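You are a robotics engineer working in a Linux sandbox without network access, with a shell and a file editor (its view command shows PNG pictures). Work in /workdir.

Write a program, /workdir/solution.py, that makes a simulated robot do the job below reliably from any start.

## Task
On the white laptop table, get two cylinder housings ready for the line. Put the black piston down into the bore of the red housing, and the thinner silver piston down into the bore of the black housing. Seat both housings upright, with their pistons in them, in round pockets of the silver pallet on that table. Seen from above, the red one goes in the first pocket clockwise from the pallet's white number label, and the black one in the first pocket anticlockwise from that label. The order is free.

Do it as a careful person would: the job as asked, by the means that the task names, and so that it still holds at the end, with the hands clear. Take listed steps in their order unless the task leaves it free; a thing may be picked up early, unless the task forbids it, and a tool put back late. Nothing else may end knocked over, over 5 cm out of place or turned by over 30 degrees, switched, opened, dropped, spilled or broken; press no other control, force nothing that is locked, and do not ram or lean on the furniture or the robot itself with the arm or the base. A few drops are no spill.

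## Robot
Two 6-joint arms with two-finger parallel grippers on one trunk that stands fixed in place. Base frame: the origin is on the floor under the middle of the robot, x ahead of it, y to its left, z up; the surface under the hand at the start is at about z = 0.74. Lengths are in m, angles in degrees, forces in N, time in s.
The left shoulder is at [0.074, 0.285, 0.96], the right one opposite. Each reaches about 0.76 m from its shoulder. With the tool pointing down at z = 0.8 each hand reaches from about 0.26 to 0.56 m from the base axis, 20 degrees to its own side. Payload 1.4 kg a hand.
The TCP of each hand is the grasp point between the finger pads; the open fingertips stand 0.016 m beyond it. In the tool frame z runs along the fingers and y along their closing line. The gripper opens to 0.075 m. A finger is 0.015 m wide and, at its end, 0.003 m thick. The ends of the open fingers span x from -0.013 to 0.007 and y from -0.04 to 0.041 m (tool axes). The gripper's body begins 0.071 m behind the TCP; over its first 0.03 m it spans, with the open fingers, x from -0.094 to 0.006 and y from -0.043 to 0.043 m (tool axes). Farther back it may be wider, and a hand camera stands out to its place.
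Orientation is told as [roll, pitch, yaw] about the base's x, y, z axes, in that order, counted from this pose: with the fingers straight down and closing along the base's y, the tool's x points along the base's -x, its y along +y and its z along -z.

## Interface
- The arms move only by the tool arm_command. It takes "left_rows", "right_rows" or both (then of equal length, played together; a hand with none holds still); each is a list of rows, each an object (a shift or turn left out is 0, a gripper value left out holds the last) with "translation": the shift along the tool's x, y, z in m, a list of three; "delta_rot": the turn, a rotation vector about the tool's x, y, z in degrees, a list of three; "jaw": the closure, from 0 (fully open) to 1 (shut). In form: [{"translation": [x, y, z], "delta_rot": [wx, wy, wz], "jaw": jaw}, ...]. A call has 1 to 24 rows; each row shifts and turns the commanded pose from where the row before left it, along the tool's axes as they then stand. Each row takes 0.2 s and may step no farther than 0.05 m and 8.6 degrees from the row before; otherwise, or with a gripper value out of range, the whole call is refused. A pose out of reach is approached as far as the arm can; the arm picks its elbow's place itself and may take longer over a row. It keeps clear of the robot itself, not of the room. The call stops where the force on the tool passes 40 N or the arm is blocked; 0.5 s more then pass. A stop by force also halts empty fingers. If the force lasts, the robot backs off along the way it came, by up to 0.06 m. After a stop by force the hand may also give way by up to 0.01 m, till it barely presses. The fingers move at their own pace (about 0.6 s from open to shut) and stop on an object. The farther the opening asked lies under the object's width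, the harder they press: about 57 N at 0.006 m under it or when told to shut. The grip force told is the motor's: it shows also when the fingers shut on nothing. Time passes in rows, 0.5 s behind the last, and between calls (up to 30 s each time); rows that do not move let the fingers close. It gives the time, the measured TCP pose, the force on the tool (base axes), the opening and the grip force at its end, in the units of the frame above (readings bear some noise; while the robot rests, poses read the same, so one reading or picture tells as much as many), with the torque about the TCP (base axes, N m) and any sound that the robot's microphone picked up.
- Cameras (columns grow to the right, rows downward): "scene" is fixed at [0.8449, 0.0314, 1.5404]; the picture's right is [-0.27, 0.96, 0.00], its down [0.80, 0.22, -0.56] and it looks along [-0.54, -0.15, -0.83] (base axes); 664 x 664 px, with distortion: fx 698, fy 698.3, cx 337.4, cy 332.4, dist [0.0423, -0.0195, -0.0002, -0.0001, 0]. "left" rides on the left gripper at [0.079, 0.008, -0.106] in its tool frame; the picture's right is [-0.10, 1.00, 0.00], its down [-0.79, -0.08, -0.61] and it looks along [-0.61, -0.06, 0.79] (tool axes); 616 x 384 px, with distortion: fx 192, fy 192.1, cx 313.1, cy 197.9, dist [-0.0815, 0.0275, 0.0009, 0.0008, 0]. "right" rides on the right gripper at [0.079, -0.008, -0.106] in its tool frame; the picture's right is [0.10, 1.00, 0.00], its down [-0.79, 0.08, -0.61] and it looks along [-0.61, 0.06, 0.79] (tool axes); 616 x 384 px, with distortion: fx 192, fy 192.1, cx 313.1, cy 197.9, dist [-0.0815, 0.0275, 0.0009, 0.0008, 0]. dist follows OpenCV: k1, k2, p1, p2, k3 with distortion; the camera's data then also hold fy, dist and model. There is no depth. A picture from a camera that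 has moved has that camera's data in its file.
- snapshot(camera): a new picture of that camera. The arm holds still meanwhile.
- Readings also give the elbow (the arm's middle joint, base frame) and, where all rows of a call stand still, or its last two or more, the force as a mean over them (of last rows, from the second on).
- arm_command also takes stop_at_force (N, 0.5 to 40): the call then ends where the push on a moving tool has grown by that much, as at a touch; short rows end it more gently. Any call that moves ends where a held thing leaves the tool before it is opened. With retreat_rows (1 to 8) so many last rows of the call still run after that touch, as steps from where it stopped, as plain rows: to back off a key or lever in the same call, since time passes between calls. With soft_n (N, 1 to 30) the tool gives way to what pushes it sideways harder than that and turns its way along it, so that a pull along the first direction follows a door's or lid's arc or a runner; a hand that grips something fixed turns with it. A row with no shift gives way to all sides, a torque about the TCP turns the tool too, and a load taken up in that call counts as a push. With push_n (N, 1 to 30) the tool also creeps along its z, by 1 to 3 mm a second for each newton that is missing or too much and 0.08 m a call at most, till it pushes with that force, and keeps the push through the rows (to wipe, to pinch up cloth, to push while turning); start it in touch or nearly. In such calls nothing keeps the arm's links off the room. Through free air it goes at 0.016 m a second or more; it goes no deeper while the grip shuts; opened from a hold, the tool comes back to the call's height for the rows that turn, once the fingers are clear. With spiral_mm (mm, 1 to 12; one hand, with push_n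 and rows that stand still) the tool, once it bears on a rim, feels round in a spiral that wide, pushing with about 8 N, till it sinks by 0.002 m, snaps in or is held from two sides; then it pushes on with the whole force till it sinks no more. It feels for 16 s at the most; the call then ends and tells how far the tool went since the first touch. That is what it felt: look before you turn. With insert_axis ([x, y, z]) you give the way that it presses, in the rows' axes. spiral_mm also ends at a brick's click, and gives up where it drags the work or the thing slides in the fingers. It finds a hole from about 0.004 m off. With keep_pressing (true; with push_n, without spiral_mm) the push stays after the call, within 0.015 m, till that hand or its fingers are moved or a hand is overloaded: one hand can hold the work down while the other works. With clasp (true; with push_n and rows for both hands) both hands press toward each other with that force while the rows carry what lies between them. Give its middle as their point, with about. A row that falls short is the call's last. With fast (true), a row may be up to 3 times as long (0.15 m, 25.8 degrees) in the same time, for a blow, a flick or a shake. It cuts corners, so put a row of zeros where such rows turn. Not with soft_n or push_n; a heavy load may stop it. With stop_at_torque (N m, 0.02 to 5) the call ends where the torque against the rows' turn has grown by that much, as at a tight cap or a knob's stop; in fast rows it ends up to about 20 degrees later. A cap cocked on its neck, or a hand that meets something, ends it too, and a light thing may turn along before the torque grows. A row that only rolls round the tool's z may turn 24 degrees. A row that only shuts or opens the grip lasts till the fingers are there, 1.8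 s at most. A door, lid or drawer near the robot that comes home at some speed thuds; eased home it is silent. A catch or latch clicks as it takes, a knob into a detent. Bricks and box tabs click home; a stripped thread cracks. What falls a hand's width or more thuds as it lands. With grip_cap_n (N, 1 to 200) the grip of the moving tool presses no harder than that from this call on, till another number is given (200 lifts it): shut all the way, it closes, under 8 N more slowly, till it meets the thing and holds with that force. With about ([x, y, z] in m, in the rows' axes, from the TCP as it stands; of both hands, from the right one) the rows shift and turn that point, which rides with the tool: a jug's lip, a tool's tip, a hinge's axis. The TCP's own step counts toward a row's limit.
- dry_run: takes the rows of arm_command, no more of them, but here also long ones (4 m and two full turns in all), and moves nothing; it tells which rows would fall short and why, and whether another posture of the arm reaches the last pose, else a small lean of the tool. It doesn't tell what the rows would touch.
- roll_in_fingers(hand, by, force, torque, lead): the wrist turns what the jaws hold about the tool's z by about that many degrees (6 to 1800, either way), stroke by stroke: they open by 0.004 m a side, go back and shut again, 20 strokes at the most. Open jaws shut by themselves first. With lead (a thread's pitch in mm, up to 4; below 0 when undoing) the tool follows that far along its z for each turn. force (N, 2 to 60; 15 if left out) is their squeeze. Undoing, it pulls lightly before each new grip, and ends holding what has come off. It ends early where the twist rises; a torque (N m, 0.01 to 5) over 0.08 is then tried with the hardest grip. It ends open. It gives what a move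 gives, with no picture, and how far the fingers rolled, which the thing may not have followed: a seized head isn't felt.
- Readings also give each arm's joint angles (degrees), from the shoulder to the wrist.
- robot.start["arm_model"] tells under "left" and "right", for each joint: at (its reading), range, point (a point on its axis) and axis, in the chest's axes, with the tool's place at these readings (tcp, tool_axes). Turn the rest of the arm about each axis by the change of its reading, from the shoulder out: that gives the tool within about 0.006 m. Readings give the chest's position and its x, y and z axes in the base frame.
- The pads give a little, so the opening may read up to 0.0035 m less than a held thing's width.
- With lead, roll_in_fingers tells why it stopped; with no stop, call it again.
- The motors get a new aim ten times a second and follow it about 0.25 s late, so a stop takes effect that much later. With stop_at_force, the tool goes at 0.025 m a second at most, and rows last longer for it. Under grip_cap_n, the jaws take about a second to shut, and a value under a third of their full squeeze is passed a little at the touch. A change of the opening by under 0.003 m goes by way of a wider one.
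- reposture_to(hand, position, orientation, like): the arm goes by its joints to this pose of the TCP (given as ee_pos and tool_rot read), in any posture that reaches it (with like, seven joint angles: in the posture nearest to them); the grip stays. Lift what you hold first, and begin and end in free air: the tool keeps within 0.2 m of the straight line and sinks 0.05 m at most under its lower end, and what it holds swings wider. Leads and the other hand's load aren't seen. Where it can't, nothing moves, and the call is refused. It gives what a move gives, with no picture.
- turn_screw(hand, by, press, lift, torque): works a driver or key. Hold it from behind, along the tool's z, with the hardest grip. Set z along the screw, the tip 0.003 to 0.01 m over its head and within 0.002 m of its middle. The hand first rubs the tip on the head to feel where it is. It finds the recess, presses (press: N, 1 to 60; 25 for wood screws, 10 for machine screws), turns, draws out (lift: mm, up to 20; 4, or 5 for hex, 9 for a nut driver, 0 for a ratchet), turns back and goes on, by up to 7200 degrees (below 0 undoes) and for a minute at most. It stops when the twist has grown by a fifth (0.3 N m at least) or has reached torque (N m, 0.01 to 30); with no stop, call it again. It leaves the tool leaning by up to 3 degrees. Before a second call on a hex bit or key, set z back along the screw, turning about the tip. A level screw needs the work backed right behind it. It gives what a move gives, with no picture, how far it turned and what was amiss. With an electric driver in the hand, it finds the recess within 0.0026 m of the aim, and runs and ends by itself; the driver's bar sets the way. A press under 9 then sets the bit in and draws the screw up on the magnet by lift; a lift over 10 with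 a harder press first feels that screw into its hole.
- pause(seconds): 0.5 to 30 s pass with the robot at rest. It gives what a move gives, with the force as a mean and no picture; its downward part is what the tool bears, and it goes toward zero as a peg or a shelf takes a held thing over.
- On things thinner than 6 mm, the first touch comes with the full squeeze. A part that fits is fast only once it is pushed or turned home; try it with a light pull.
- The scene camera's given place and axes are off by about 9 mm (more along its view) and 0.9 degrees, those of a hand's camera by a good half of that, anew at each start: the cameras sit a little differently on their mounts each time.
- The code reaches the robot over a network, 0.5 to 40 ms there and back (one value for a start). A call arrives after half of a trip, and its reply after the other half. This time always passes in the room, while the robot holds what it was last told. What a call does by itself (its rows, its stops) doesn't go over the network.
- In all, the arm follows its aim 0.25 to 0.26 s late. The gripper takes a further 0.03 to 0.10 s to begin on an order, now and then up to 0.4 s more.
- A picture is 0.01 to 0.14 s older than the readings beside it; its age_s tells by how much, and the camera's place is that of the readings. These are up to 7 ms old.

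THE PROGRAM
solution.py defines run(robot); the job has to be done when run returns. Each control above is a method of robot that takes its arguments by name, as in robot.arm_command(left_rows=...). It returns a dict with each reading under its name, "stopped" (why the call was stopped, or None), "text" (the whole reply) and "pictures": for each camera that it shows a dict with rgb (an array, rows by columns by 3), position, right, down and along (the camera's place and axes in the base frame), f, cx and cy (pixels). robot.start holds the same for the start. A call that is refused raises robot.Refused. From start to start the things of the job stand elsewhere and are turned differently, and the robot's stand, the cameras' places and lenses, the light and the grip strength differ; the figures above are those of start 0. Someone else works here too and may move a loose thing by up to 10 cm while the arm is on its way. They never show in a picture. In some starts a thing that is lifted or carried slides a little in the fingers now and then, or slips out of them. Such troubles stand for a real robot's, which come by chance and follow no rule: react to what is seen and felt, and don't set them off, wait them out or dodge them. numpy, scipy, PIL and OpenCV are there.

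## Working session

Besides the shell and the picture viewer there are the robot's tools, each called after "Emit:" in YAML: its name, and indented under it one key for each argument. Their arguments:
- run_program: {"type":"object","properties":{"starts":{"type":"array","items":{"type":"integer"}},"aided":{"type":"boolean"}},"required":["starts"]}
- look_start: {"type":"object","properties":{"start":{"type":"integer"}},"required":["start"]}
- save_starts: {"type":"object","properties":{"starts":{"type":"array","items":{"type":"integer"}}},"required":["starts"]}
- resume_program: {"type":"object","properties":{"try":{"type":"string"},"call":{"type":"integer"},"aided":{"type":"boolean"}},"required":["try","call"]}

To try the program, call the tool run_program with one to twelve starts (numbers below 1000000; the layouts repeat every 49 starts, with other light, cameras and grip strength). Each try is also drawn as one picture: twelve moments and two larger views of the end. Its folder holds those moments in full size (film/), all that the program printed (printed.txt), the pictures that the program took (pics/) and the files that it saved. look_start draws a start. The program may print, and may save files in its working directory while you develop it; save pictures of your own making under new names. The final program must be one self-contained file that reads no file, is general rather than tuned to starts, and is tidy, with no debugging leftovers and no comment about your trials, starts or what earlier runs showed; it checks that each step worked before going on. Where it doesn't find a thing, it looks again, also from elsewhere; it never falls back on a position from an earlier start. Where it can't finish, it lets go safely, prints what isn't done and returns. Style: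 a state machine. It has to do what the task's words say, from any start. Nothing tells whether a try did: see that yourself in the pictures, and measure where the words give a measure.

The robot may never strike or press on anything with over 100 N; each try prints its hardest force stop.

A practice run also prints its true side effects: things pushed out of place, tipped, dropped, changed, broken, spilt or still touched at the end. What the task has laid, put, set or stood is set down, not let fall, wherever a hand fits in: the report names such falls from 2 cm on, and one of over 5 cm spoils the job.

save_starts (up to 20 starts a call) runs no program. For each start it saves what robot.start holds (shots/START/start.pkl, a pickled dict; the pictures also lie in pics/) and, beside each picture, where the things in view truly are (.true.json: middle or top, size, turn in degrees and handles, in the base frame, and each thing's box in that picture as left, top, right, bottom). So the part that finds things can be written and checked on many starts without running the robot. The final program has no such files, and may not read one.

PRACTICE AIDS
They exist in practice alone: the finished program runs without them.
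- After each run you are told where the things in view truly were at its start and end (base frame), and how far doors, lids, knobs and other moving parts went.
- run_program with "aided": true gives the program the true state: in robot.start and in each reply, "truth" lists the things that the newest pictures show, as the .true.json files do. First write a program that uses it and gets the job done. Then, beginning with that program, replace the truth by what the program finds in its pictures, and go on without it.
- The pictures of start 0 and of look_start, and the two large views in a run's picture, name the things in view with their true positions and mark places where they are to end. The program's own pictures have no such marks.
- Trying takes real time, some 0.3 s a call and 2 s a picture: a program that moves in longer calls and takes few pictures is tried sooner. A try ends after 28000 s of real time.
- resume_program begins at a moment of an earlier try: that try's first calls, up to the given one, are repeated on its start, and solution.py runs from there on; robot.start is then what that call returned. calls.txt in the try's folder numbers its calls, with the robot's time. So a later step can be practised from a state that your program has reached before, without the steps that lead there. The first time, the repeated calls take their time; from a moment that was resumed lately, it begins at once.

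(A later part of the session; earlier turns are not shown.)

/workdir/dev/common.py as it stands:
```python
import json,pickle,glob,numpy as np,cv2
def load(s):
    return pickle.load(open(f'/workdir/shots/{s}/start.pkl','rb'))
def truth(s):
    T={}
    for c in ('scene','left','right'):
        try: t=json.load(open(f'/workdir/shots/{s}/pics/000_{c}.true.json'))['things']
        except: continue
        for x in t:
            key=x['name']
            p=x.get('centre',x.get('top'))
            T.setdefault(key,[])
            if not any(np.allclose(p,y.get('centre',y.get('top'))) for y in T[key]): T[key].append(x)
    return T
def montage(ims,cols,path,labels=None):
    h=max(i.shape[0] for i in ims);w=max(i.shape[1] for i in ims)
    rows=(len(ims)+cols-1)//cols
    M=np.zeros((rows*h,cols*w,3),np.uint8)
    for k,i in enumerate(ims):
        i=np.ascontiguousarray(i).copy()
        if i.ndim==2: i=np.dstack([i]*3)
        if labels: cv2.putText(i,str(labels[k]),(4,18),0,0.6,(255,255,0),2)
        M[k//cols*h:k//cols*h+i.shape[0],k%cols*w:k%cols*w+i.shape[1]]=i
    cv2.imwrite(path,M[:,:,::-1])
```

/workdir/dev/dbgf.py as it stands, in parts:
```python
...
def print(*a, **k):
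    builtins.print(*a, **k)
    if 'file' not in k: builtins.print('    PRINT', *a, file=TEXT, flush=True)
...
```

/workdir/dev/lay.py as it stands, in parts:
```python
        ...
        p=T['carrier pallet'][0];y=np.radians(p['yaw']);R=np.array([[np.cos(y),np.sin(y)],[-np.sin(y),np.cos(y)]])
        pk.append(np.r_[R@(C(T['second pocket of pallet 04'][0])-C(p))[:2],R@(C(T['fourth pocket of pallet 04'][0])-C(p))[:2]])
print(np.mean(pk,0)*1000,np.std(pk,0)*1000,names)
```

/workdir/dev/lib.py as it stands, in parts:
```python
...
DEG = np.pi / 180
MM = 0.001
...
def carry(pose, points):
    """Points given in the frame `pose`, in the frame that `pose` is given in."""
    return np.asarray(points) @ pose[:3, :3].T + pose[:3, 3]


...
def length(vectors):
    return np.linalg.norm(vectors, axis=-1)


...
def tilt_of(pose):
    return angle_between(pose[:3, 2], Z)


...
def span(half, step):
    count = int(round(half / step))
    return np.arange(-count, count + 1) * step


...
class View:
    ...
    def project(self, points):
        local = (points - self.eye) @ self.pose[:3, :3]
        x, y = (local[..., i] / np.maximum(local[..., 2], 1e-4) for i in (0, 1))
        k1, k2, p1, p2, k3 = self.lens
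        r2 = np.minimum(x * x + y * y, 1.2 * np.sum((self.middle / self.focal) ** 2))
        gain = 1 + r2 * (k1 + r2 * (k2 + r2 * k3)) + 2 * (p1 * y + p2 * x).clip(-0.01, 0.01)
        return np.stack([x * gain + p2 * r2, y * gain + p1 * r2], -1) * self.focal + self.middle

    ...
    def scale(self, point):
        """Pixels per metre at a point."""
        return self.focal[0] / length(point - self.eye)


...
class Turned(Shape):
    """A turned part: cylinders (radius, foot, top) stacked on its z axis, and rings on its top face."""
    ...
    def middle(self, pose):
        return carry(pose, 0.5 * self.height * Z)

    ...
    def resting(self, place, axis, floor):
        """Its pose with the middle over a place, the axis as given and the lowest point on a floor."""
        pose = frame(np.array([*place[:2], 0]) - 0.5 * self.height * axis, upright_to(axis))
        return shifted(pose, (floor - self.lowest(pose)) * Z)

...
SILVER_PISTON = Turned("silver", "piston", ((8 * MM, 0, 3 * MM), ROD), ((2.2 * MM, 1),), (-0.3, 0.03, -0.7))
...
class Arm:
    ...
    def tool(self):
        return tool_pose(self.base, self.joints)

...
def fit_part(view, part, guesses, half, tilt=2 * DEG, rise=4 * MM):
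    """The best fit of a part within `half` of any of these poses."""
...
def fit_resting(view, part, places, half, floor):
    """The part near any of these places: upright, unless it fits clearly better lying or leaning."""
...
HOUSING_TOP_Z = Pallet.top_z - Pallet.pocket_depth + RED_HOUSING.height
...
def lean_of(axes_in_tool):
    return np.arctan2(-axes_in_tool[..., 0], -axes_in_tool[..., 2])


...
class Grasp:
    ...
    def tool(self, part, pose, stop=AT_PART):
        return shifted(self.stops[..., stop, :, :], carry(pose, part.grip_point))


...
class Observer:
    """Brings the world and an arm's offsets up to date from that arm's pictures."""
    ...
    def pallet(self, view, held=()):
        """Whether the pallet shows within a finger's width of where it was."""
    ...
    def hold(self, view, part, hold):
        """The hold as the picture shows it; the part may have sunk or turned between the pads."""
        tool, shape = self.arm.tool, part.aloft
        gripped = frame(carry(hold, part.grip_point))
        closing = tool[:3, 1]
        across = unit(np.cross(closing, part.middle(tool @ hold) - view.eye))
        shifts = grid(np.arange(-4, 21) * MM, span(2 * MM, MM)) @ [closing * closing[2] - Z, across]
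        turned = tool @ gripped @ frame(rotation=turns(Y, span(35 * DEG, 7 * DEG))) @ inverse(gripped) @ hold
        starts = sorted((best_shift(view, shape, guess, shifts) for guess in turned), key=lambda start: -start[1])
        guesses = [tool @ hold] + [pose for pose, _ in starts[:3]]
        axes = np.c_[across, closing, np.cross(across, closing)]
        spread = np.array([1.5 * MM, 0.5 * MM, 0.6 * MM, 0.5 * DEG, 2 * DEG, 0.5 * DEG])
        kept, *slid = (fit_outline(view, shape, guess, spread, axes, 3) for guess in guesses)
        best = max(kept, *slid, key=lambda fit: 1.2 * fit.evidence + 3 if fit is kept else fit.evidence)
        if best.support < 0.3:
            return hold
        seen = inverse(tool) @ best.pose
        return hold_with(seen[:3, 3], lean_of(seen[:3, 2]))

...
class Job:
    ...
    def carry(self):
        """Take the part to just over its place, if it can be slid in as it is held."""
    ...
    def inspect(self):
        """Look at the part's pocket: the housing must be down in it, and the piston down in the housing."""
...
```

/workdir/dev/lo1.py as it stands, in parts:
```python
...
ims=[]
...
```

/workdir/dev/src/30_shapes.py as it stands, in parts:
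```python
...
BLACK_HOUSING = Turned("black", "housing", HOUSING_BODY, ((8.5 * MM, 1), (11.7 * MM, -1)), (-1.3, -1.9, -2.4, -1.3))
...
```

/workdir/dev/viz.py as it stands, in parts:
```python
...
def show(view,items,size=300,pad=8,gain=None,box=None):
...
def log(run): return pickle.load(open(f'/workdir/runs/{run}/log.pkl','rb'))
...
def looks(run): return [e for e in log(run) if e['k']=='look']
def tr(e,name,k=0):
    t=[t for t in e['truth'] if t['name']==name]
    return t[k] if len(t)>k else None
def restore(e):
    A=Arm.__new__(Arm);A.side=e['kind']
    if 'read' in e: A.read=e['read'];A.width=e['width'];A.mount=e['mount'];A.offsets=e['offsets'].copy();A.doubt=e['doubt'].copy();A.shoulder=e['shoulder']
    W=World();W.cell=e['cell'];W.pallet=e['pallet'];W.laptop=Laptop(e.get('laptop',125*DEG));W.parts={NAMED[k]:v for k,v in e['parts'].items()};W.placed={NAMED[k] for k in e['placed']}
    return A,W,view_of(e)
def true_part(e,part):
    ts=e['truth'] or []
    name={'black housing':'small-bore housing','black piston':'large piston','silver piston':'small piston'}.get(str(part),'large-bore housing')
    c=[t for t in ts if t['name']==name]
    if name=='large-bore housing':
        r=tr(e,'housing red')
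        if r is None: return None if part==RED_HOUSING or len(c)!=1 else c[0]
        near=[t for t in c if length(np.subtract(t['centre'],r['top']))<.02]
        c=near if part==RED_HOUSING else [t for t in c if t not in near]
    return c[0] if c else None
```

```bash
cd /workdir/dev; awk '/c238 search/{f=1} /c296 choose/{f=0} f' ../runs/058_start626/log.txt | grep -v "correct sup\|mount\|search_pallet" | cut -c1-150 | head -90; sed -n 1,175p src/50_find.py
```

```text
 493.5 c238 search silver piston l w11.9 q[-43.  51.  58.  53.  12.  41.] cpu62
    look 50 left
    discover silver piston True [481.7 -21.1 802. ] 0
 493.5 c239 choose silver piston l w11.9 q[-43.  51.  58.  53.  12.  41.] cpu64
 493.5 c239 approach silver piston l w11.9 q[-43.  51.  58.  53.  12.  41.] cpu64
    grasp cost 0.0 lean 40 skew 0 far [ 0.  0. 60.] at [481.7 -21.1 802. ] tilt 0
    look 51 left
    pallet True moved [ 1.6 -2.   0.6]
      fit bright piston x1 merit 0.63 sup 0.23 seen 1.00 ev 1 z 804.6 tilt 0.4
      fit bright piston x1 merit 0.63 sup 0.23 seen 1.00 ev 2 z 804.7 tilt 0.4
      fit bright piston x132 merit 0.79 sup 0.31 seen 1.00 ev 4 z 809.9 tilt 72.0
    part True moved [  1.8 -18.5   7.6] tilt 72
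 502.1 c243 choose silver piston l w24.1 q[-42.  31.  93.  13.  -1.  -1.] cpu65
 518.1 c245 calibrate silver piston r w74.8 q[-30. -25.  95.  70.   0.   0.] cpu70
    look 52 right
    look 53 right
    look 54 right
    look 55 right
 542.9 c256 choose silver piston r w74.8 q[ 46.  15. 116.  10.   2. -23.] cpu72
 542.9 c256 approach silver piston r w74.8 q[ 46.  15. 116.  10.   2. -23.] cpu73
    grasp cost 1.1 lean 45 skew -0 far [-4.3 -5.5 59.6] at [483.5 -39.6 809.6] tilt 72
    look 56 right
    pallet True moved [-0.1 -0.7 -0.4]
      fit bright piston x1 merit 0.58 sup 0.35 seen 1.00 ev 9 z 809.3 tilt 68.8
      fit bright piston x1 merit 1.35 sup 0.70 seen 0.95 ev 18 z 798.9 tilt 0.8
      fit bright piston x132 merit 1.32 sup 0.66 seen 0.95 ev 16 z 800.3 tilt 16.1
    part True moved [ 0.2 16.7 -7.6] tilt 0
 553.6 c261 choose silver piston r w23.8 q[ 49.  33.  93.  42.  26. -90.] cpu74
 553.6 c261 approach silver piston r w23.8 q[ 49.  33.  93.  42.  26. -90.] cpu75
    grasp cost 0.0 lean 35 skew 0 far [ 0.  0. 60.] at [483.7 -22.9 802. ] tilt 0
    look 57 right
    pallet True moved [ 0.  -2.6  0.1]
      fit bright piston x1 merit 0.43 sup 0.24 seen 1.00 ev 2 z 798.9 tilt 0.7
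      fit bright piston x1 merit 0.41 sup 0.23 seen 1.00 ev 1 z 800.0 tilt 0.2
      fit bright piston x132 merit 0.87 sup 0.38 seen 1.00 ev 7 z 804.9 tilt 52.4
    part True moved [-2.6 -4.1  6.3] tilt 52
 564.3 c266 choose silver piston r w23.8 q[ 33.  23. 103.  17.  -0.   1.] cpu76
 564.3 c266 approach silver piston r w23.8 q[ 33.  23. 103.  17.  -0.   1.] cpu79
    grasp cost 1.4 lean 20 skew -8 far [ -4.9 -36.3  47.5] at [481.1 -27.  808.3] tilt 52
    look 58 right
    pallet True moved [-0.9  2.6 -0.2]
      fit bright piston x1 merit 0.63 sup 0.33 seen 1.00 ev 5 z 807.9 tilt 47.2
      fit bright piston x1 merit 1.18 sup 0.61 seen 1.00 ev 22 z 800.3 tilt 0.8
      fit bright piston x132 merit 1.18 sup 0.60 seen 1.00 ev 21 z 800.6 tilt 2.6
    part True moved [ 3.1  4.3 -6.3] tilt 0
 574.6 c270 choose silver piston r w23.8 q[ 26.   8. 145. -35.   4.  51.] cpu80
 574.6 c270 approach silver piston r w23.8 q[ 26.   8. 145. -35.   4.  51.] cpu80
    grasp cost 0.0 lean 35 skew 0 far [ 0.  0. 60.] at [484.2 -22.7 802. ] tilt 0
    look 59 right
    pallet True moved [ 0.3 -0.8  0.4]
      fit bright piston x1 merit 0.45 sup 0.25 seen 1.00 ev 3 z 799.0 tilt 0.6
      fit bright piston x1 merit 0.48 sup 0.26 seen 1.00 ev 3 z 798.9 tilt 1.1
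      fit bright piston x132 merit 0.89 sup 0.37 seen 1.00 ev 7 z 804.1 tilt 47.6
    part True moved [-3.1 -3.2  5.9] tilt 48
 582.4 c274 choose silver piston r w23.8 q[ 33.  22. 102.  16.  -1.   1.] cpu82
 582.4 c274 approach silver piston r w23.8 q[ 33.  22. 102.  16.  -1.   1.] cpu83
    grasp cost 1.3 lean 20 skew -0 far [ -6.6 -33.2  49.6] at [481.1 -25.8 807.9] tilt 48
    look 60 right
    pallet True moved [ 0.6  0.7 -0.6]
      fit bright piston x1 merit 0.63 sup 0.22 seen 1.00 ev 1 z 807.0 tilt 46.7
      fit bright piston x1 merit 1.14 sup 0.56 seen 1.00 ev 20 z 800.0 tilt 0.9
      fit bright piston x132 merit 1.11 sup 0.52 seen 1.00 ev 18 z 800.4 tilt 3.1
    part True moved [ 5.1  3.  -5.9] tilt 0
 591.7 c278 choose silver piston r w23.8 q[ 34.   9. 146. -39.  21.  53.] cpu84
 591.7 c278 approach silver piston r w23.8 q[ 34.   9. 146. -39.  21.  53.] cpu85
    grasp cost 0.0 lean 35 skew 0 far [ 0.  0. 60.] at [486.2 -22.8 802. ] tilt 0
    look 61 right
    pallet True moved [-0.1 -2.8  0.4]
      fit bright piston x1 merit 0.57 sup 0.22 seen 1.00 ev 1 z 801.7 tilt 0.9
      fit bright piston x1 merit 0.56 sup 0.20 seen 1.00 ev 0 z 801.0 tilt 1.0
      fit bright piston x132 merit 0.82 sup 0.45 seen 1.00 ev 11 z 809.7 tilt 104.3
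    part True moved [-9.2 -7.1  9.8] tilt 104
 599.8 c282 choose silver piston r w23.8 q[ 33.  22. 101.  17.  -1.   1.] cpu86
 599.8 c282 examine silver piston r w23.8 q[ 33.  22. 101.  17.  -1.   1.] cpu90
    look 62 right
    pallet True moved [ 0.9  3.9 -0.4]
      fit bright piston x1 merit 0.44 sup 0.22 seen 1.00 ev 1 z 812.2 tilt 103.9
      fit bright piston x1 merit 1.17 sup 0.61 seen 1.00 ev 22 z 799.4 tilt 0.9
      fit bright piston x132 merit 1.17 sup 0.60 seen 1.00 ev 22 z 799.9 tilt 3.6
    part True moved [ 9.4  7.7 -9.8] tilt 0
    laptop moved [ 7.   1.9 -0.3]
 608.0 c284 choose silver piston r w23.8 q[ 44.  18. 120.  -4.  30.  32.] cpu91
 608.0 c284 approach silver piston r w23.8 q[ 44.  18. 120.  -4.  30.  32.] cpu92
    grasp cost 0.0 lean 35 skew 0 far [ 0.  0. 60.] at [486.3 -22.2 802. ] tilt 0
    look 63 right
    pallet True moved [-0.1 -2.9  0.1]
      fit bright piston x1 merit 0.59 sup 0.18 seen 1.00 ev -1 z 799.8 tilt 0.4
      fit bright piston x1 merit 0.59 sup 0.18 seen 1.00 ev -1 z 800.6 tilt 0.5
      fit bright piston x132 merit 1.00 sup 0.49 seen 1.00 ev 11 z 802.5 tilt 44.6
    part True moved [-4.1 -4.8  5.6] tilt 45
# ---------------------------------------------------------------- finding things

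def level_picture(view, image, centre, half, step, z):
    """The picture as it would look from straight above for things at height z, and what of it shows."""
    offsets = span(half, step)
    places = np.stack(np.broadcast_arrays(centre[0] + offsets, centre[1] + offsets[:, None], z), -1)
    pixels = view.project(places)
    return sample(image, pixels), view.shows(pixels, 1), places


def match_pattern(level, places, pattern, yaw_step):
    """The level pose at which a square pattern, turned about its middle, best matches a level picture."""
    middle, matches = len(pattern) // 2, []
    for yaw in np.arange(0, 360, yaw_step):
        turning = cv2.getRotationMatrix2D((middle, middle), -float(yaw), 1)
        scores = cv2.matchTemplate(level, cv2.warpAffine(pattern, turning, pattern.shape[:2]), cv2.TM_CCORR)
        _, score, _, (column, row) = cv2.minMaxLoc(scores)
        matches.append((score, yaw, row + middle, column + middle))
    _, yaw, row, column = max(matches)
    return frame(places[row, column], turn(yaw * DEG * Z))


def fine_detail(image):
    return np.clip(image - cv2.medianBlur(cv2.medianBlur(image, 5), 5), -0.12, 0.12)


def pallet_pattern(step):
    x, y = np.meshgrid(*[span(0.09, step / 3)] * 2)
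    pocket = np.hypot(np.abs(x) - Pallet.pocket[0], np.abs(y) - Pallet.pocket[1]) - 21 * MM
    shade = -0.35 * np.exp(np.minimum(pocket, 0) / (3 * MM)) * (pocket < 0)
    shade -= 0.4 * (np.hypot(np.abs(x) - 11 * MM, np.abs(y) - 72.5 * MM) < 4 * MM) + 0.8 * (np.hypot(x, y) < 3 * MM)
    across, along = np.abs(x - 48.7 * MM), np.abs(y - 2 * MM)
    shade += 0.35 * ((across < 7.7 * MM) & (along < 25 * MM)) - 0.8 * ((across < 3 * MM) & (along < 21 * MM))
    shade = cv2.blur(shade.astype(np.float32), (3, 3))[::3, ::3]
    return cv2.GaussianBlur(fine_detail(np.ascontiguousarray(shade)), (0, 0), 0.7)


def search_pallet(view, centre, half, z=Pallet.top_z):
    """Fit of the pallet's pockets, screws and label where they match best within `half` of a place."""
    step = 2 * MM
    grey = cv2.GaussianBlur(view.rgb @ GREY, (0, 0), 0.6)
    level, shown, places = level_picture(view, grey, centre, half + 0.09, step, z)
    guess = match_pattern(fine_detail(np.log(level + 15)) * shown, places, pallet_pattern(step), 4)
    pose = fit_outline(view, Pallet, guess, [0.02] * 3 + [0.1] * 3, reach=6).pose
    pose = max((pose, pose @ frame(rotation=turn(np.pi * Z))), key=lambda pose: lettering(view, pose))
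    return fit_outline(view, Pallet, pose, [0.01] * 3 + [0.05] * 3, reach=2.5)


def lettering(view, pose):
    """How much the brightness changes along the line on which this pose of the pallet has its label."""
    pixels = view.project(carry(pose, grid(48.7 * MM + span(2 * MM, MM), 2 * MM + span(20 * MM, MM), [0])))
    grey = sample(view.rgb @ GREY, pixels)[view.shows(pixels)]
    return np.std(np.log(grey + 15)) if len(grey) > 20 else 0.1


def search_cell(view):
    """Fit of the laptop, the paper and the table's edges, starting from the green lead and the dark laptop."""
    step, half = 5 * MM, 0.4
    level, shown, places = level_picture(view, np.log(view.rgb + 10), 0.35 * X, 0.45 + half, step, TABLE_Z + 8 * MM)
    green = cv2.GaussianBlur((level @ np.float32([-0.5, 1, -0.5]) - 0.15).clip(0, 0.3), (0, 0), 1)
    detail = np.tanh(3 * (level @ GREY - cv2.GaussianBlur(level @ GREY, (0, 0), 4)))
    middle = int(round(half / step))
    lead, laptop = np.zeros((2, 2 * middle + 1, 2 * middle + 1), np.float32)
    drawn = [np.int32(np.round((points - Cell.work_middle[:2]) / step + middle)) for points in (Cell.lead, Cell.laptop)]
    cv2.polylines(lead, drawn[:1], False, 30.0, 2)
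    cv2.fillConvexPoly(laptop, drawn[1], -1.0)
    pattern = np.dstack([lead, laptop - cv2.GaussianBlur(laptop, (0, 0), 4)])
    guess = match_pattern(np.dstack([green, detail]) * shown[..., None], places, pattern, 2)
    guesses = [levelled(guess @ frame(rotation=turn(yaw * Z)) @ frame(-Cell.work_middle), TABLE_Z)
               for yaw in span(3 * DEG, DEG)]
    shifts = grid(span(0.024, 2 * MM), span(0.024, 2 * MM), span(0.012, 0.012))
    starts = [best_shift(view, Cell, guess, shifts)[0] for guess in guesses]
    spread = [0.008] * 3 + [0.7 * DEG] * 3
    fits = [fit_outline(view, Cell, start, spread, reach=reach) for start in starts for reach in (3, 7)]
    return max(fits, key=lambda fit: fit.support)


def striking_places(view, part, centre, half, floor):
    """Places where something of the part's colour and size stands out from its surroundings, best first."""
    step, around = 2 * MM, part.radius + 16 * MM
    image = cv2.GaussianBlur(view.rgb, (0, 0), 0.6)
    level, shown, places = level_picture(view, image, centre, half + around, step, floor + 10 * MM)
    background = cv2.medianBlur(level.astype(np.uint8), 2 * int(around / step) + 5)
    change = np.log((level + 15) / (background + np.float32(15))) * shown[..., None]
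    red, green, dark = change[..., 0] - change[..., 1], change[..., 1] - change[..., 2], -change.max(-1)
    if part.shiny:
        other = np.uint8((red > 0.2) | (green > 0.15) | (dark > 1.0) | ~shown)
        other = cv2.morphologyEx(other, cv2.MORPH_OPEN, np.ones((2, 2), np.uint8))
        other = cv2.dilate(other, np.ones((5, 5), np.uint8))
        signal = 5 * np.abs(change @ GREY).clip(0, 0.2) * (1 - other)
    else:
        signal = (red if part.colour == "red" else dark).clip(0, 1)
    score = cv2.GaussianBlur(signal, (0, 0), 0.5 * part.radius / step)
    peaks = (score == cv2.dilate(score, np.ones((9, 9), np.uint8))) & (score > 0.1) & shown
    return places[peaks][np.argsort(-score[peaks])]


def painted(view, part, pose):
    """The pixels in and around a part's outline, and the shade that the part would give each."""
    faces = [(shade, view.project(carry(pose, corners)).clip(-20, view.size + 20))
             for shade, corners in part.faces(carry(inverse(pose), view.eye))]
    corners, margin = np.vstack([corners for _, corners in faces]), np.clip(3 * MM * view.scale(pose[:3, 3]), 2.5, 12)
    low = np.floor(corners.min(0) - margin - 1)
    columns, rows = np.ceil(corners.max(0) + margin + 1 - low).astype(int).tolist()
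    canvas = np.zeros((4 * rows, 4 * columns, 2), np.float32)
    for shade, corners in faces:
        cv2.fillConvexPoly(canvas, cv2.convexHull(np.int32(4 * (corners - low) + 2)), (shade, 1))
    canvas = cv2.resize(canvas, (columns, rows), interpolation=cv2.INTER_AREA)
    shades, covered = cv2.split(cv2.GaussianBlur(canvas, (0, 0), 0.7))
    pixels = low + np.dstack(np.meshgrid(np.arange(columns), np.arange(rows)))
    used = (cv2.distanceTransform(np.uint8(covered < 0.5), cv2.DIST_L2, 3) <= margin) & view.shows(pixels, 1)
    return pixels[used], shades[used]


def likeness(view, part, pose):
    """How well the picture's brightness and redness agree with those of the part at this pose, up to 1."""
    pixels, shades = painted(view, part, pose)
    if len(pixels) < 20:
        return 0.0
    seen = np.log(sample(view.rgb, pixels) + 10) @ np.c_[GREY, X - Y]
    expected = np.outer(shades, (1, -1.1) if part.colour == "red" else (1, 0))
    trend = np.c_[np.ones(len(pixels)), (pixels - pixels.mean(0)) * part.shiny]
    seen, expected = (values - trend @ np.linalg.lstsq(trend, values, rcond=None)[0] for values in (seen, expected))
    return 2 * np.sum(seen * expected) / max(np.sum(seen ** 2 + expected ** 2), 1e-9)


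def fit_part(view, part, guesses, half, tilt=2 * DEG, rise=4 * MM):
    """The best fit of a part within `half` of any of these poses."""
    starts = []
    for guess in guesses:
        steps = span(half, max(half / 16, 1 / view.scale(guess[:3, 3])))
        starts.append(best_shift(view, part, guess, grid(steps, steps, [0])))
    by_edges = [pose for pose, _ in sorted(starts, key=lambda start: -start[1])]
    by_shades = sorted(by_edges[6:], key=lambda pose: -likeness(view, part, pose))
    spread = [5 * MM, 5 * MM, rise, tilt, tilt, tilt]
    fits = [fit_outline(view, part, pose, spread, reach=2.5) for pose in by_edges[:6] + by_shades[:3]]
    for fit in fits:
        fit.merit = min(1, fit.seen / 0.6) * (likeness(view, part, fit.pose) + fit.support) / part.clarity
    return max(fits, key=lambda fit: fit.merit)


def fit_resting(view, part, places, half, floor):
    """The part near any of these places: upright, unless it fits clearly better lying or leaning."""
    axes = part.resting_axes()
    upright = fit_part(view, part, [part.resting(place, axes[0], floor) for place in places], half)
    places = [part.middle(upright.pose), *places[:3]]
    poses = [part.resting(place, axis, floor) for place in places for axis in axes[1:]]
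    other = fit_part(view, part, poses, min(half, 12 * MM), 8 * DEG)
    other.merit -= 0.06 if part.colour in ("red", "black") else 0.15
    return max(upright, other, key=lambda fit: fit.merit)


def end_for_end(part, pose):
    return pose @ frame(part.height * Z, turn(np.pi * X))


def right_way_up(view, part, pose):
    """A housing's pose or the same turned end for end, as the end that shows tells; None if neither end shows."""
    facing, averted = sorted((pose, end_for_end(part, pose)),
                             key=lambda end: angle_between(end[:3, 2], view.eye - part.middle(end)))
    face = np.vstack([ring(size * MM, part.height, 2 * size, 0)[:, :3] for size in range(2, 17, 2)])
    pixels = view.project(carry(facing, face))
    slant = angle_between(facing[:3, 2], view.eye - carry(facing, part.height * Z))
    if view.shows(pixels).mean() < 0.7 or slant > 68 * DEG:
        return None
    relief = np.std(np.log(sample(view.smoothed(tuple(part.channel)), pixels)[view.shows(pixels)] + 10))
    return facing if relief > 0.13 else averted


def search_part(view, part, centre, half, floor, possible):
    """The best fit of a part on a floor within `half` of a place, among places that `possible` allows, or None."""
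    places = list(itertools.islice(filter(possible, striking_places(view, part, centre, half, floor)), 40))
    return fit_resting(part.undisturbed(view, centre), part, places, 16 * MM, floor) if places else None
```

```bash
cd /workdir/dev; cat > /tmp/v.py <<'E'
from viz import *
L=looks('058_start626');ims=[]
for n in (43,44,45,46,51,56,57,58,59,62):
    e=L[n];A,W,v=restore(e)
    nxt=L[n+1]
    seat=W.seat(BLACK_HOUSING); c=v.project(carry(seat,[0,0,.035]))
    im=show(v,[(BLACK_HOUSING.sunk,seat)],size=300,box=(c[0],c[1],.04*v.scale(seat[:3,3])))
    cv2.putText(im,f"{n} {e['state']}",(3,14),0,.5,(255,255,0),1);ims.append(im)
cv2.imwrite('/tmp/p626.png',np.vstack([np.hstack(ims[:5]),np.hstack(ims[5:])])[...,::-1])
E
PYTHONPATH=.:$PYTHONPATH python /tmp/v.py; grep -n -A12 "def perched\|perched" src/30_shapes.py | head -70; awk '/c208 align/{f=1} /c238 search/{f=0} f' ../runs/058_start626/log.txt | grep -v "correct sup\|mount\|search_pallet" | cut -c1-190
```

```text
57:    def perched(self):
58-        """A piston as it shows on top of its housing: it may lean far, and a shiny one is bright against the black."""
59-        shape = replace(self, tilts=(15, 35, 55, 75))
60-        return replace(shape, colour="bright", rings=(), shades=(1.0, 1.0)) if self.shiny else shape
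61-
62-    def undisturbed(self, view, place):
63-        """The view in which to seek it near a place: the faint silver piston is outshone by any dark thing."""
64-        return view.without_dark(10 * MM * view.scale(place)) if self == SILVER_PISTON else view
65-
66-    @property
67-    def radius(self):
68-        return self.cylinders[0][0]
69-
 435.0 c208 align silver piston l w7.1 q[-46.  35.  90.  16. -14.  -8.] cpu57
    look 42 left
    hold [17.8  0.  20.8] lean 63.4 change [0. 0. 0.] 0.0 KEPT est [ 0.2  0.3 64.3] t28 TRUE [ 7. -5. 69.] t15
    pallet True moved [ 2.1 -0.5 -0.1]
    housing True [-0.7  0.5 -0. ] tilt 0.3
    look 43 left
    hold [17.5  0.2 20.6] lean 64.6 change [-0.4  0.2 -0.3] 1.3  est [-0.2  1.1 44.1] t29 TRUE [ 7. -5. 50.] t15
    pallet True moved [0.6 0.3 0.3]
    housing True [-1.1  0.7 -0.2] tilt 0.3
    before nudge [-5.2 -0.1  8.8]
    finger height 11.9
 438.6 c212 land silver piston l w7.1 q[-46.  37.  92.  12. -14.  -8.] cpu58
    slide cost 0.6 tilt 28 off [-5.2 -0.1  8.8] droop [ 0.1 -0.5  0.2  0.   0.   0.1]
    pressed to [-7.5  0.2 -2.8] [1.2, -0.9, 2.4]
 440.4 c213 slide silver piston l w7.1 q[-46.  38.  94.   9. -14.  -8.] cpu58
    pressed to [ 6.6  1.  -3.8] [-3.2, 3.1, 1.2]
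    pressed to [ 2.1  1.3 -6.7] [2.6, -4.2, -1.3]
 448.5 c216 align silver piston l w7.1 q[-47.  28. 114. -20. -15.  -8.] cpu58
    look 44 left
    hold [24.8  1.7 22.7] lean 68.0 change [7.3 1.5 2.2] 3.3  est [ 2.3  1.  62.2] t13 TRUE [ 9. -7. 76.] t6
    pallet True moved [-1.8  1.3  0.3]
    housing True [-1.8  1.7 -0.5] tilt 0.5
    look 45 left
    hold [24.8  1.7 22.7] lean 68.0 change [0. 0. 0.] 0.0 KEPT est [-2.1  0.9 47.6] t28 TRUE [ 8. -7. 62.] t11
    pallet True moved [-0.2 -1.4 -0.5]
    housing True [-1.8  1.8 -0.3] tilt 0.4
    before nudge [-6.2  0.4  8.2]
    finger height 19.4
 458.2 c222 land silver piston l w7.1 q[-47.  35.  96.   6. -14.  -8.] cpu59
    slide cost 0.6 tilt 28 off [-6.5  0.1  9.1] droop [ 0.1 -0.4  0.2 -0.   0.   0.1]
    pressed to [-6.7  0.4 -3.9] [-1.3, 1.0, 1.5]
 459.9 c223 slide silver piston l w7.1 q[-47.  36.  98.   4. -14.  -8.] cpu59
    pressed to [ 6.9  0.9 -7.6] [-2.8, 3.2, 0.8]
    pressed to [ -1.9   1.5 -11.2] [1.5, -2.1, 0.1]
 466.6 c225 release silver piston l w7.1 q[-47.  32. 120. -33. -15.  -8.] cpu59
 469.5 c228 inspect silver piston l w11.9 q[-47.  27. 118. -25. -15.  -8.] cpu59
    look 46 left
    pallet True moved [3.9 0.8 0.1]
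      fit black housing x7 merit 0.77 sup 0.54 seen 1.00 ev 28 z 779.1 tilt 1.1
    seating -0.40 TRUE [ 0.  1. 12.] t0
    look 47 left
    pallet True moved [-2.4  0.9  0.1]
      fit black housing x7 merit 0.81 sup 0.66 seen 1.00 ev 40 z 777.3 tilt 2.0
    seating 0.79 TRUE [ 0.  1. 12.] t0
    housing True [-1.7  1.6 -0.2] tilt 0.4
    piston False (array([1., 1., 3.]), 3.1) TRUE [ 5. -5. 36.] t0
    look 48 left
    pallet True moved [-0.6 -3.1 -0.4]
      fit black housing x7 merit 0.73 sup 0.52 seen 1.00 ev 27 z 777.7 tilt 1.4
    seating 0.66 TRUE [ 0.  1. 12.] t0
    housing True [-1.5  0.8 -0. ] tilt 0.2
    piston False (array([1., 0., 6.]), 9.0) TRUE [ 5. -5. 36.] t0
    look 49 left
    pallet True moved [0.6 3.5 0.1]
      fit black housing x7 merit 0.73 sup 0.50 seen 1.00 ev 24 z 778.4 tilt 1.5
    seating 0.50 TRUE [ 0.  1. 12.] t0
    housing True [-0.7  1.3 -0. ] tilt 0.2
    piston False (array([ 0., -1.,  1.]), 5.7) TRUE [ 5. -5. 36.] t0
    PRINT the silver piston is not seated
    lodged False TRUE [ 5. -5. 36.] t0
```

View /tmp/p626.png

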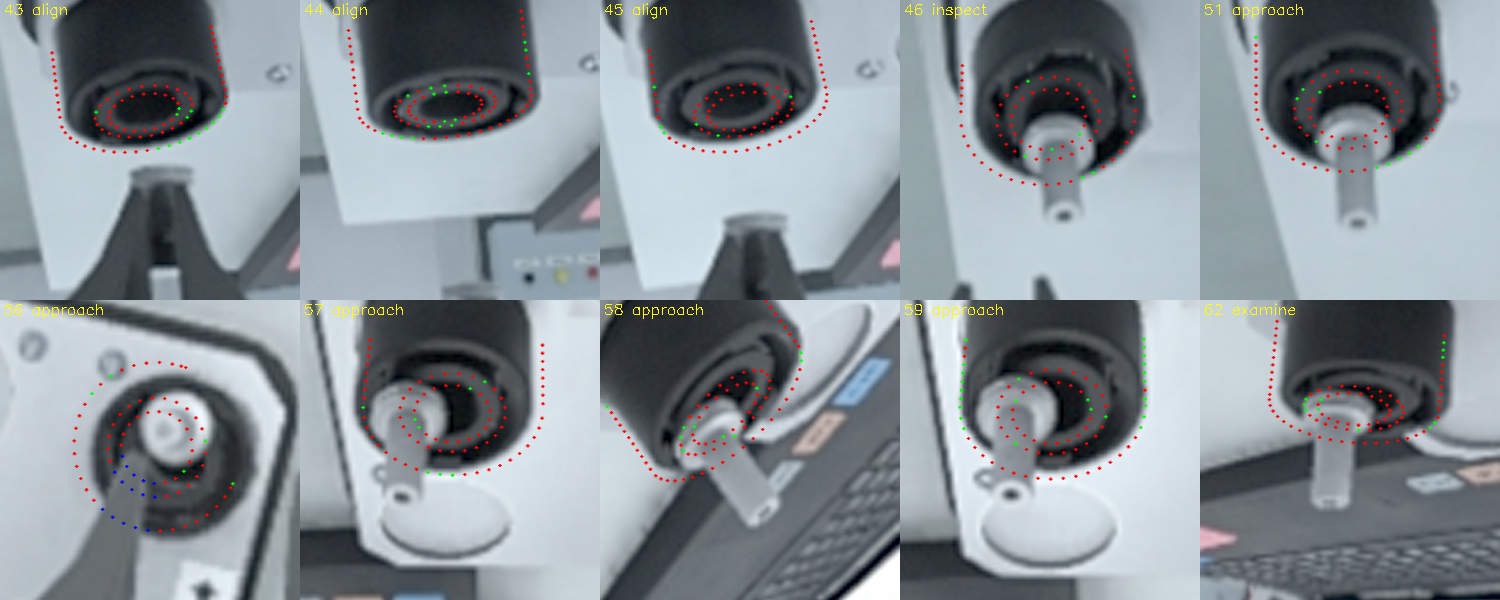

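```bash
cd /workdir/dev; sed -n 1,175p src/30_shapes.py; sed -n '/^def shift_scores/,$p' src/20_edges.py
```

```text
# ---------------------------------------------------------------- the things and their outlines

class Shape:
    """Something with an outline, and how its edges show."""
    channel = GREY              # the mix of colours in which they show best
    faint = 6.0                 # a step in brightness that is only half believed
    bleed = 0.0                 # pixels by which they seem to lie toward their bright side


@dataclass(frozen=True)
class Turned(Shape):
    """A turned part: cylinders (radius, foot, top) stacked on its z axis, and rings on its top face."""
    colour: str
    kind: str
    cylinders: tuple
    rings: tuple                # (radius, sign)
    shades: tuple               # of its sides, its ends and what lies in each ring, against the surroundings
    foot_sign: int = 1          # of the edges under its cylinders
    tilts: tuple = (22,)        # in degrees, at which it may lean on something

    def __str__(self):
        return f"{self.colour} {self.kind}"

    @property
    def shiny(self):
        return self.colour == "silver"

    @property
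    def channel(self):
        return Y.astype(np.float32) if self.colour == "red" else GREY

    @property
    def faint(self):
        return 3.0 if self.shiny else 6.0

    @property
    def clarity(self):
        """What its edges and shades usually score where it truly is."""
        return {"bright": 1.1, "silver": 1.3 if self.kind == "piston" else 1.1}.get(self.colour, 1.55)

    @property
    def bleed(self):
        return 0.35 if self.colour == "red" else 0.0

    @property
    def sunk(self):
        """A housing as it shows when a pocket may hide its foot."""
        (radius, _, top), *others = self.cylinders
        return self if others else replace(self, cylinders=((radius, Pallet.pocket_depth + MM, top),))

    @property
    def aloft(self):
        """The part as it shows in the hand, where a shiny one has no shadow at its foot."""
        return replace(self, foot_sign=0) if self.shiny else self

    @property
    def perched(self):
        """A piston as it shows on top of its housing: it may lean far, and a shiny one is bright against the black."""
        shape = replace(self, tilts=(15, 35, 55, 75))
        return replace(shape, colour="bright", rings=(), shades=(1.0, 1.0)) if self.shiny else shape

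    def undisturbed(self, view, place):
        """The view in which to seek it near a place: the faint silver piston is outshone by any dark thing."""
        return view.without_dark(10 * MM * view.scale(place)) if self == SILVER_PISTON else view

    @property
    def radius(self):
        return self.cylinders[0][0]

    @property
    def height(self):
        return self.cylinders[-1][2]

    @property
    def grip_point(self):
        return (self.height - (10 * MM if self.kind == "housing" else 3 * MM)) * Z

    @property
    def grip_width(self):
        return 2 * self.cylinders[-1][0]

    @property
    def lying_tilt(self):
        (radius, _, disc_top), (top_radius, _, top) = self.cylinders[0], self.cylinders[-1]
        return 90 * DEG + np.arctan2(radius - top_radius, top - disc_top)

    def middle(self, pose):
        return carry(pose, 0.5 * self.height * Z)

    def lowest(self, pose):
        """Height of its lowest point."""
        rise = pose[2, 2]
        spread = np.sqrt(max(1 - rise ** 2, 0))
        return pose[2, 3] + min(z * rise - radius * spread for radius, *ends in self.cylinders for z in ends)

    def resting(self, place, axis, floor):
        """Its pose with the middle over a place, the axis as given and the lowest point on a floor."""
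        pose = frame(np.array([*place[:2], 0]) - 0.5 * self.height * axis, upright_to(axis))
        return shifted(pose, (floor - self.lowest(pose)) * Z)

    def resting_axes(self):
        """The ways it can come to rest: upright, on its side, or leaning on something."""
        tilts = [(0, 1), (self.lying_tilt, 16)] + [(tilt * DEG, 8 if tilt < 30 else 14) for tilt in self.tilts]
        return [np.sin(tilt) * heading(2 * np.pi * k / count) + np.cos(tilt) * Z
                for tilt, count in tilts for k in range(count)]

    def outline(self, eye):
        edges, distance = [], max(length(eye[:2]), 1e-6)
        for radius, foot, top in self.cylinders:
            for z, beyond in ((foot, eye[2] < foot), (top, eye[2] > top)):
                circle = ring(radius, z, int(12 + 1500 * radius), self.foot_sign if z == foot else 1)
                crease = beyond & (circle[:, 6:8] @ eye[:2] > radius)
                if self.shiny and z == top:
                    circle[:, 9] = np.where(crease, -1, 0)
                elif z == foot > 0 and not self.shiny:
                    continue
                edges.append(circle if self.shiny else circle[~crease])
            if distance > radius and top - foot > 5 * MM:
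                for side in (-1, 1):
                    out = heading(np.arctan2(eye[1], eye[0]) + side * np.arccos(radius / distance))
                    count = int(600 * (top - foot) * distance / length(eye)) + 1
                    edges.append(line(radius * out + foot * Z, radius * out + top * Z, count, out, int(not self.shiny)))
        edges += [ring(radius, self.height, int(8 + 1500 * radius), sign) for radius, sign in self.rings]
        edges = np.vstack(edges)
        edges[:, 9] *= -1 if self.colour == "bright" else 1
        return edges[~self.covers(edges[:, :3], eye)]

    def faces(self, eye):
        """The shade and the corners of each face that shows, the farthest first."""
        side, end, *inside = self.shades
        faces = []
        for radius, foot, top in sorted(self.cylinders, reverse=bool(eye[2] > self.cylinders[0][2])):
            faces.append((side, circles(radius, foot, top)))
            if not foot < eye[2] < top:
                faces.append((end, circles(radius, np.clip(eye[2], foot, top))))
        if eye[2] > self.height:
            faces += [(shade, circles(radius, self.height)) for (radius, _), shade in zip(self.rings, inside)][::-1]
        return faces

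    def covers(self, points, eye):
        """Whether the part stands between each point and the eye."""
        rays, covered = eye - points, np.zeros(len(points), bool)
        rise = np.where(np.abs(rays[:, 2]) < 1e-9, 1e-9, rays[:, 2])
        closest = -np.sum(points[:, :2] * rays[:, :2], 1) / np.maximum(length(rays[:, :2]) ** 2, 1e-12)
        for radius, foot, top in self.cylinders:
            ends = np.sort((np.array([[foot + 1e-5], [top - 1e-5]]) - points[:, 2]) / rise, 0).clip(0, 1)
            nearest = points + np.clip(closest, *ends)[:, None] * rays
            covered |= (ends[1] > ends[0]) & (length(nearest[:, :2]) < radius - 0.05 * MM)
        return covered

    def hide(self, view, pose):
        """Mark in a view what the part covers."""
        for radius, *ends in self.cylinders:
            view.hide(carry(pose, circles(radius + MM, *ends)))


HOUSING_BODY = ((19.9 * MM, 0, 25 * MM),)
BORE_FLOOR = 3 * MM
ROD = (4 * MM, 3 * MM, 24 * MM)
RED_HOUSING = Turned("red", "housing", HOUSING_BODY, ((10.4 * MM, 1), (12.7 * MM, -1)), (-1.0, -1.2, -1.5, -1.2))
BLACK_HOUSING = Turned("black", "housing", HOUSING_BODY, ((8.5 * MM, 1), (11.7 * MM, -1)), (-1.3, -1.9, -2.4, -1.3))
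SPARE_HOUSING = Turned("silver", "housing", HOUSING_BODY, ((10.4 * MM, 1), (12.7 * MM, -1)), (-0.2, -0.3, -0.8, 0))
BLACK_PISTON = Turned("black", "piston", ((10 * MM, 0, 3 * MM), ROD), (), (-1.6, -1.6))
SILVER_PISTON = Turned("silver", "piston", ((8 * MM, 0, 3 * MM), ROD), ((2.2 * MM, 1),), (-0.3, 0.03, -0.7))
PARTS = (RED_HOUSING, BLACK_HOUSING, SPARE_HOUSING, BLACK_PISTON, SILVER_PISTON)


@dataclass
class RodEnd(Shape):
    """What shows of a piston that is down in its bore."""
    piston: Turned
    channel, faint = np.float32([0.7, 0.2, 0.1]), 4.0

    def outline(self, eye):
        radius, _, top = ROD
def shift_scores(view, shape, guess, shifts):
    """For each shift of a guess, how many edges its outline meets."""
    image = view.smoothed(tuple(shape.channel))
    edges = shape.outline(carry(inverse(guess), view.eye))
    points, _, normals = in_picture(view, edges, guess)
    pixels = view.project(points + shifts[:, None])
    steps = sample(image, pixels + normals) - sample(image, pixels - normals)
    steps = np.where(edges[:, 9] == 0, 0.5 * np.abs(steps), steps * edges[:, 9])
    return np.sum((np.tanh(steps / (3 * shape.faint)) - CHANCE) * view.shows(pixels), 1)


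def best_shift(view, shape, guess, shifts):
    """The guess moved by the best of the shifts, and its score."""
    scores = shift_scores(view, shape, guess, shifts)
    return shifted(guess, shifts[scores.argmax()]), scores.max()
```

```bash
cd /workdir/dev; grep -lc "fit bright piston" ../runs/*/log.txt | tr '\n' ' '; cat > /tmp/t.py <<'E'
from viz import *
import lib
from dataclasses import replace
class Free(Turned):
    def outline(s,eye):
        e=Turned.outline(s,eye); e[e[:,2]>3.1*MM,9]=0; return e
P=SILVER_PISTON
B=P.perched
shapes={'bright':B,'silver':replace(P,tilts=B.tilts,foot_sign=-1),'free':Free(*[getattr(B,f) for f in 'colour kind cylinders rings shades foot_sign tilts'.split()])}
L=looks('058_start626')
for n in (50,51,56,57,58,59,61,62,63):
    e=L[n];A,W,v=restore(e);O=Observer(A,W);O.pallet(v)
    k=tr(e,'second pocket of pallet 04');t=min([t for t in e['truth'] if t['name']=='small piston'],key=lambda t:length(np.subtract(t['centre'],k['top'])))
    true=W.seat(BLACK_HOUSING)[:3,3]+np.subtract(t['centre'],k['top'])
    s=f'{n} '
    for name,sh in shapes.items():
        up=fit_part(v,sh,[sh.resting(true,Z,HOUSING_TOP_Z)],.025)
        f=fit_resting(v,sh,[true],.025,HOUSING_TOP_Z)
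        s+=f"| {name} up {up.merit:.2f} sup {up.support:.2f} ev {up.evidence:.0f} err {length(sh.middle(up.pose)-true)/MM:.0f}; best {f.merit:.2f} sup {f.support:.2f} ev {f.evidence:.0f} t{tilt_of(f.pose)/DEG:.0f} "
    print(s)
E
PYTHONPATH=.:$PYTHONPATH python /tmp/t.py; cat > /tmp/t2.py <<'E'
from viz import *
import lib,inspect,textwrap
src=textwrap.dedent(inspect.getsource(Observer.hold)).replace('span(2 * MM, MM)','span(12 * MM, MM)').replace('    if best.support < 0.3:','    print("   sup",round(best.support,2),round(best.evidence),"kept",round(kept.support,2),round(kept.evidence),end=" ")\n    if best.support < 0.3:')
exec(src,vars(lib));wide=lib.hold
L=looks('058_start626');P=SILVER_PISTON
for n in (41,42,43,44,45):
    e=L[n];A,W,v=restore(e);O=Observer(A,W)
    h=wide(O,v,P,e['hold'])
    if n>41: O.pallet(v,[(P,A.tool@h)])
    k=tr(e,'second pocket of pallet 04');t=[t for t in e['truth'] if t['name']=='small piston'][0]
    print(n,h[:3,3]/MM,round(lean_of(h[:3,2])/DEG),'est',(P.middle(A.tool@h)-W.seat(BLACK_HOUSING)[:3,3])/MM,round(tilt_of(A.tool@h)/DEG),'true',k and np.subtract(t['centre'],k['top'])/MM,t['tilt'])
E
PYTHONPATH=.:$PYTHONPATH python /tmp/t2.py
```

```text
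../runs/022_start25/log.txt ../runs/022_start27/log.txt ../runs/022_start28/log.txt ../runs/022_start32/log.txt ../runs/022_start34/log.txt ../runs/024_start0/log.txt ../runs/024_start10/log.txt ../runs/024_start2/log.txt ../runs/024_start6/log.txt ../runs/027_start152/log.txt ../runs/033_start189/log.txt ../runs/034_start196/log.txt ../runs/034_start202/log.txt ../runs/046_start289/log.txt ../runs/052_start136/log.txt ../runs/053_start17/log.txt ../runs/058_start626/log.txt 50 | bright up 1.01 sup 0.62 ev 20 err 3; best 1.01 sup 0.62 ev 20 t0 | silver up 0.34 sup 0.52 ev 29 err 3; best 0.34 sup 0.52 ev 29 t1 | free up 0.99 sup 0.60 ev 19 err 5; best 0.99 sup 0.60 ev 19 t3 
51 | bright up 0.62 sup 0.23 ev 1 err 18; best 0.64 sup 0.31 ev 4 t72 | silver up 0.38 sup 0.50 ev 27 err 1; best 0.38 sup 0.50 ev 27 t2 | free up 0.83 sup 0.62 ev 20 err 1; best 0.83 sup 0.62 ev 20 t2 
56 | bright up 1.35 sup 0.69 ev 18 err 2; best 1.35 sup 0.69 ev 18 t1 | silver up 0.41 sup 0.61 ev 31 err 4; best 0.41 sup 0.61 ev 31 t0 | free up 1.33 sup 0.68 ev 18 err 2; best 1.33 sup 0.68 ev 18 t1 
57 | bright up 0.42 sup 0.24 ev 2 err 9; best 0.71 sup 0.38 ev 7 t52 | silver up 0.36 sup 0.49 ev 27 err 2; best 0.36 sup 0.49 ev 27 t1 | free up 0.88 sup 0.60 ev 19 err 4; best 0.88 sup 0.60 ev 19 t3 
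58 | bright up 1.18 sup 0.61 ev 22 err 3; best 1.18 sup 0.61 ev 22 t1 | silver up 0.31 sup 0.60 ev 38 err 5; best 0.36 sup 0.38 ev 14 t77 | free up 1.21 sup 0.63 ev 23 err 2; best 1.21 sup 0.63 ev 23 t1 
59 | bright up 0.61 sup 0.25 ev 2 err 23; best 0.71 sup 0.35 ev 6 t50 | silver up 0.38 sup 0.51 ev 28 err 2; best 0.38 sup 0.51 ev 28 t0 | free up 0.88 sup 0.57 ev 18 err 4; best 0.88 sup 0.57 ev 18 t4 
61 | bright up 0.38 sup 0.21 ev 0 err 11; best 0.85 sup 0.49 ev 11 t45 | silver up 0.41 sup 0.55 ev 31 err 3; best 0.41 sup 0.55 ev 31 t1 | free up 0.88 sup 0.58 ev 19 err 4; best 0.89 sup 0.54 ev 13 t35 
62 | bright up 1.18 sup 0.61 ev 22 err 4; best 1.18 sup 0.61 ev 22 t1 | silver up 0.29 sup 0.58 ev 37 err 6; best 0.29 sup 0.34 ev 10 t77 | free up 1.20 sup 0.63 ev 23 err 3; best 1.20 sup 0.63 ev 23 t1 
63 | bright up 0.62 sup 0.20 ev 0 err 23; best 0.85 sup 0.48 ev 11 t45 | silver up 0.38 sup 0.53 ev 29 err 2; best 0.38 sup 0.53 ev 29 t0 | free up 0.87 sup 0.56 ev 18 err 3; best 0.87 sup 0.56 ev 18 t4 
   sup 0.35 6 kept 0.23 2 41 [17.88  0.03 20.79] 63 est [255.41 300.43  37.81] 23 true [269. 285.  45.] 21
   sup 0.27 5 kept 0.1 -4 42 [17.84  0.03 20.83] 63 est [-1.14  0.66 63.03] 28 true [ 7. -5. 69.] 15
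   sup 0.33 6 kept 0.33 6 43 [17.48  0.22 20.56] 65 est [-0.77  0.28 44.21] 29 true [ 7. -5. 50.] 15
   sup 0.5 17 kept 0.15 -3 44 [25.11  1.71 21.98] 68 est [ 1.45 -0.11 60.43] 13 true [ 9. -7. 76.] 6
   sup 0.26 4 kept 0.16 -2 45 [24.79  1.67 22.71] 68 est [-0.9   2.4  48.52] 28 true [ 8. -7. 62.] 11
```

```bash
cd /workdir/dev; cat > /tmp/t.py <<'E'
from viz import *
import lib,re
from dataclasses import replace
class Free(Turned):
    def outline(s,eye):
        e=Turned.outline(s,eye); e[e[:,2]>3.1*MM,9]=0; return e
P=SILVER_PISTON
B=P.perched
shapes={'bright':B,'free':Free(*[getattr(B,f) for f in 'colour kind cylinders rings shades foot_sign tilts'.split()])}
for run in '027_start152 033_start189 034_start196 034_start202 046_start289 052_start136 053_start17'.split():
  try:
    L=looks(run);ns=[];n=None
    for l in open(f'/workdir/runs/{run}/log.txt'):
        m=re.match(r'\s+look (\d+)',l)
        if m:n=int(m.group(1))
        if 'fit bright piston x132' in l or 'fit bright piston x1' in l and not ns: ns.append(n)
    ns=sorted(set(ns))[:2]; ns=[ns[0]-1]+ns+[ns[-1]+1]
    for n in ns:
        e=L[n];A,W,v=restore(e);O=Observer(A,W);O.pallet(v)
        k=tr(e,'second pocket of pallet 04');t=min([t for t in e['truth'] if t['name']=='small piston'],key=lambda t:length(np.subtract(t['centre'],k['top'])))
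        true=W.seat(BLACK_HOUSING)[:3,3]+np.subtract(t['centre'],k['top'])
        s=f"{run} {n} {e['state'][:4]} true {(np.subtract(t['centre'],k['top'])/MM).round()} t{t['tilt']} "
        for name,sh in shapes.items():
            f=fit_resting(v,sh,[W.seat(BLACK_HOUSING)[:3,3]],.016,HOUSING_TOP_Z-.002)
            s+=f"| {name} {f.merit:.2f} sup {f.support:.2f} t{tilt_of(f.pose)/DEG:.0f} err {length(sh.middle(f.pose)-true)/MM:.0f} "
        print(s)
  except Exception as x: print(run,repr(x))
E
PYTHONPATH=.:$PYTHONPATH timeout 200 python /tmp/t.py
```

```text
027_start152 FileNotFoundError(2, 'No such file or directory')
033_start189 FileNotFoundError(2, 'No such file or directory')
034_start196 FileNotFoundError(2, 'No such file or directory')
034_start202 FileNotFoundError(2, 'No such file or directory')
046_start289 43 insp true [ 2.  2. 21.] t18 | bright 0.72 sup 0.38 t105 err 10 | free 0.75 sup 0.41 t105 err 10 
046_start289 44 exam true [ 2.  2. 21.] t18 | bright 0.83 sup 0.50 t106 err 10 | free 0.84 sup 0.50 t107 err 9 
046_start289 45 appr true [ 2.  2. 21.] t18 | bright 1.00 sup 0.49 t4 err 8 | free 0.99 sup 0.50 t4 err 9 
046_start289 46 appr true [ 2.  2. 21.] t18 | bright 0.68 sup 0.46 t16 err 19 | free 0.67 sup 0.39 t57 err 17 
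052_start136 67 cali true [367. 292. -31.] t100 | bright 0.40 sup 0.20 t65 err 453 | free 0.49 sup 0.29 t59 err 458 
052_start136 68 appr true [367. 292. -31.] t100 | bright 0.61 sup 0.38 t104 err 466 | free 0.61 sup 0.39 t103 err 466 
052_start136 81 appr true [367. 292. -31.] t100 | bright 0.69 sup 0.39 t103 err 466 | free 0.69 sup 0.39 t104 err 466 
052_start136 82 appr true [367. 292. -31.] t100 | bright 0.75 sup 0.49 t60 err 463 | free 0.81 sup 0.46 t2 err 476 
053_start17 22 sear true [  21. -388.  -25.] t0 | bright 0.82 sup 0.46 t77 err 392 | free 0.81 sup 0.46 t77 err 393 
053_start17 23 appr true [  21. -388.  -25.] t0 | bright 0.57 sup 0.36 t107 err 390 | free 0.53 sup 0.28 t99 err 389 
053_start17 24 appr true [  21. -388.  -25.] t0 | bright 0.76 sup 0.36 t16 err 384 | free 0.52 sup 0.25 t45 err 415 
053_start17 25 appr true [  21. -388.  -25.] t0 | bright 0.57 sup 0.30 t77 err 401 | free 0.58 sup 0.30 t51 err 413 
```

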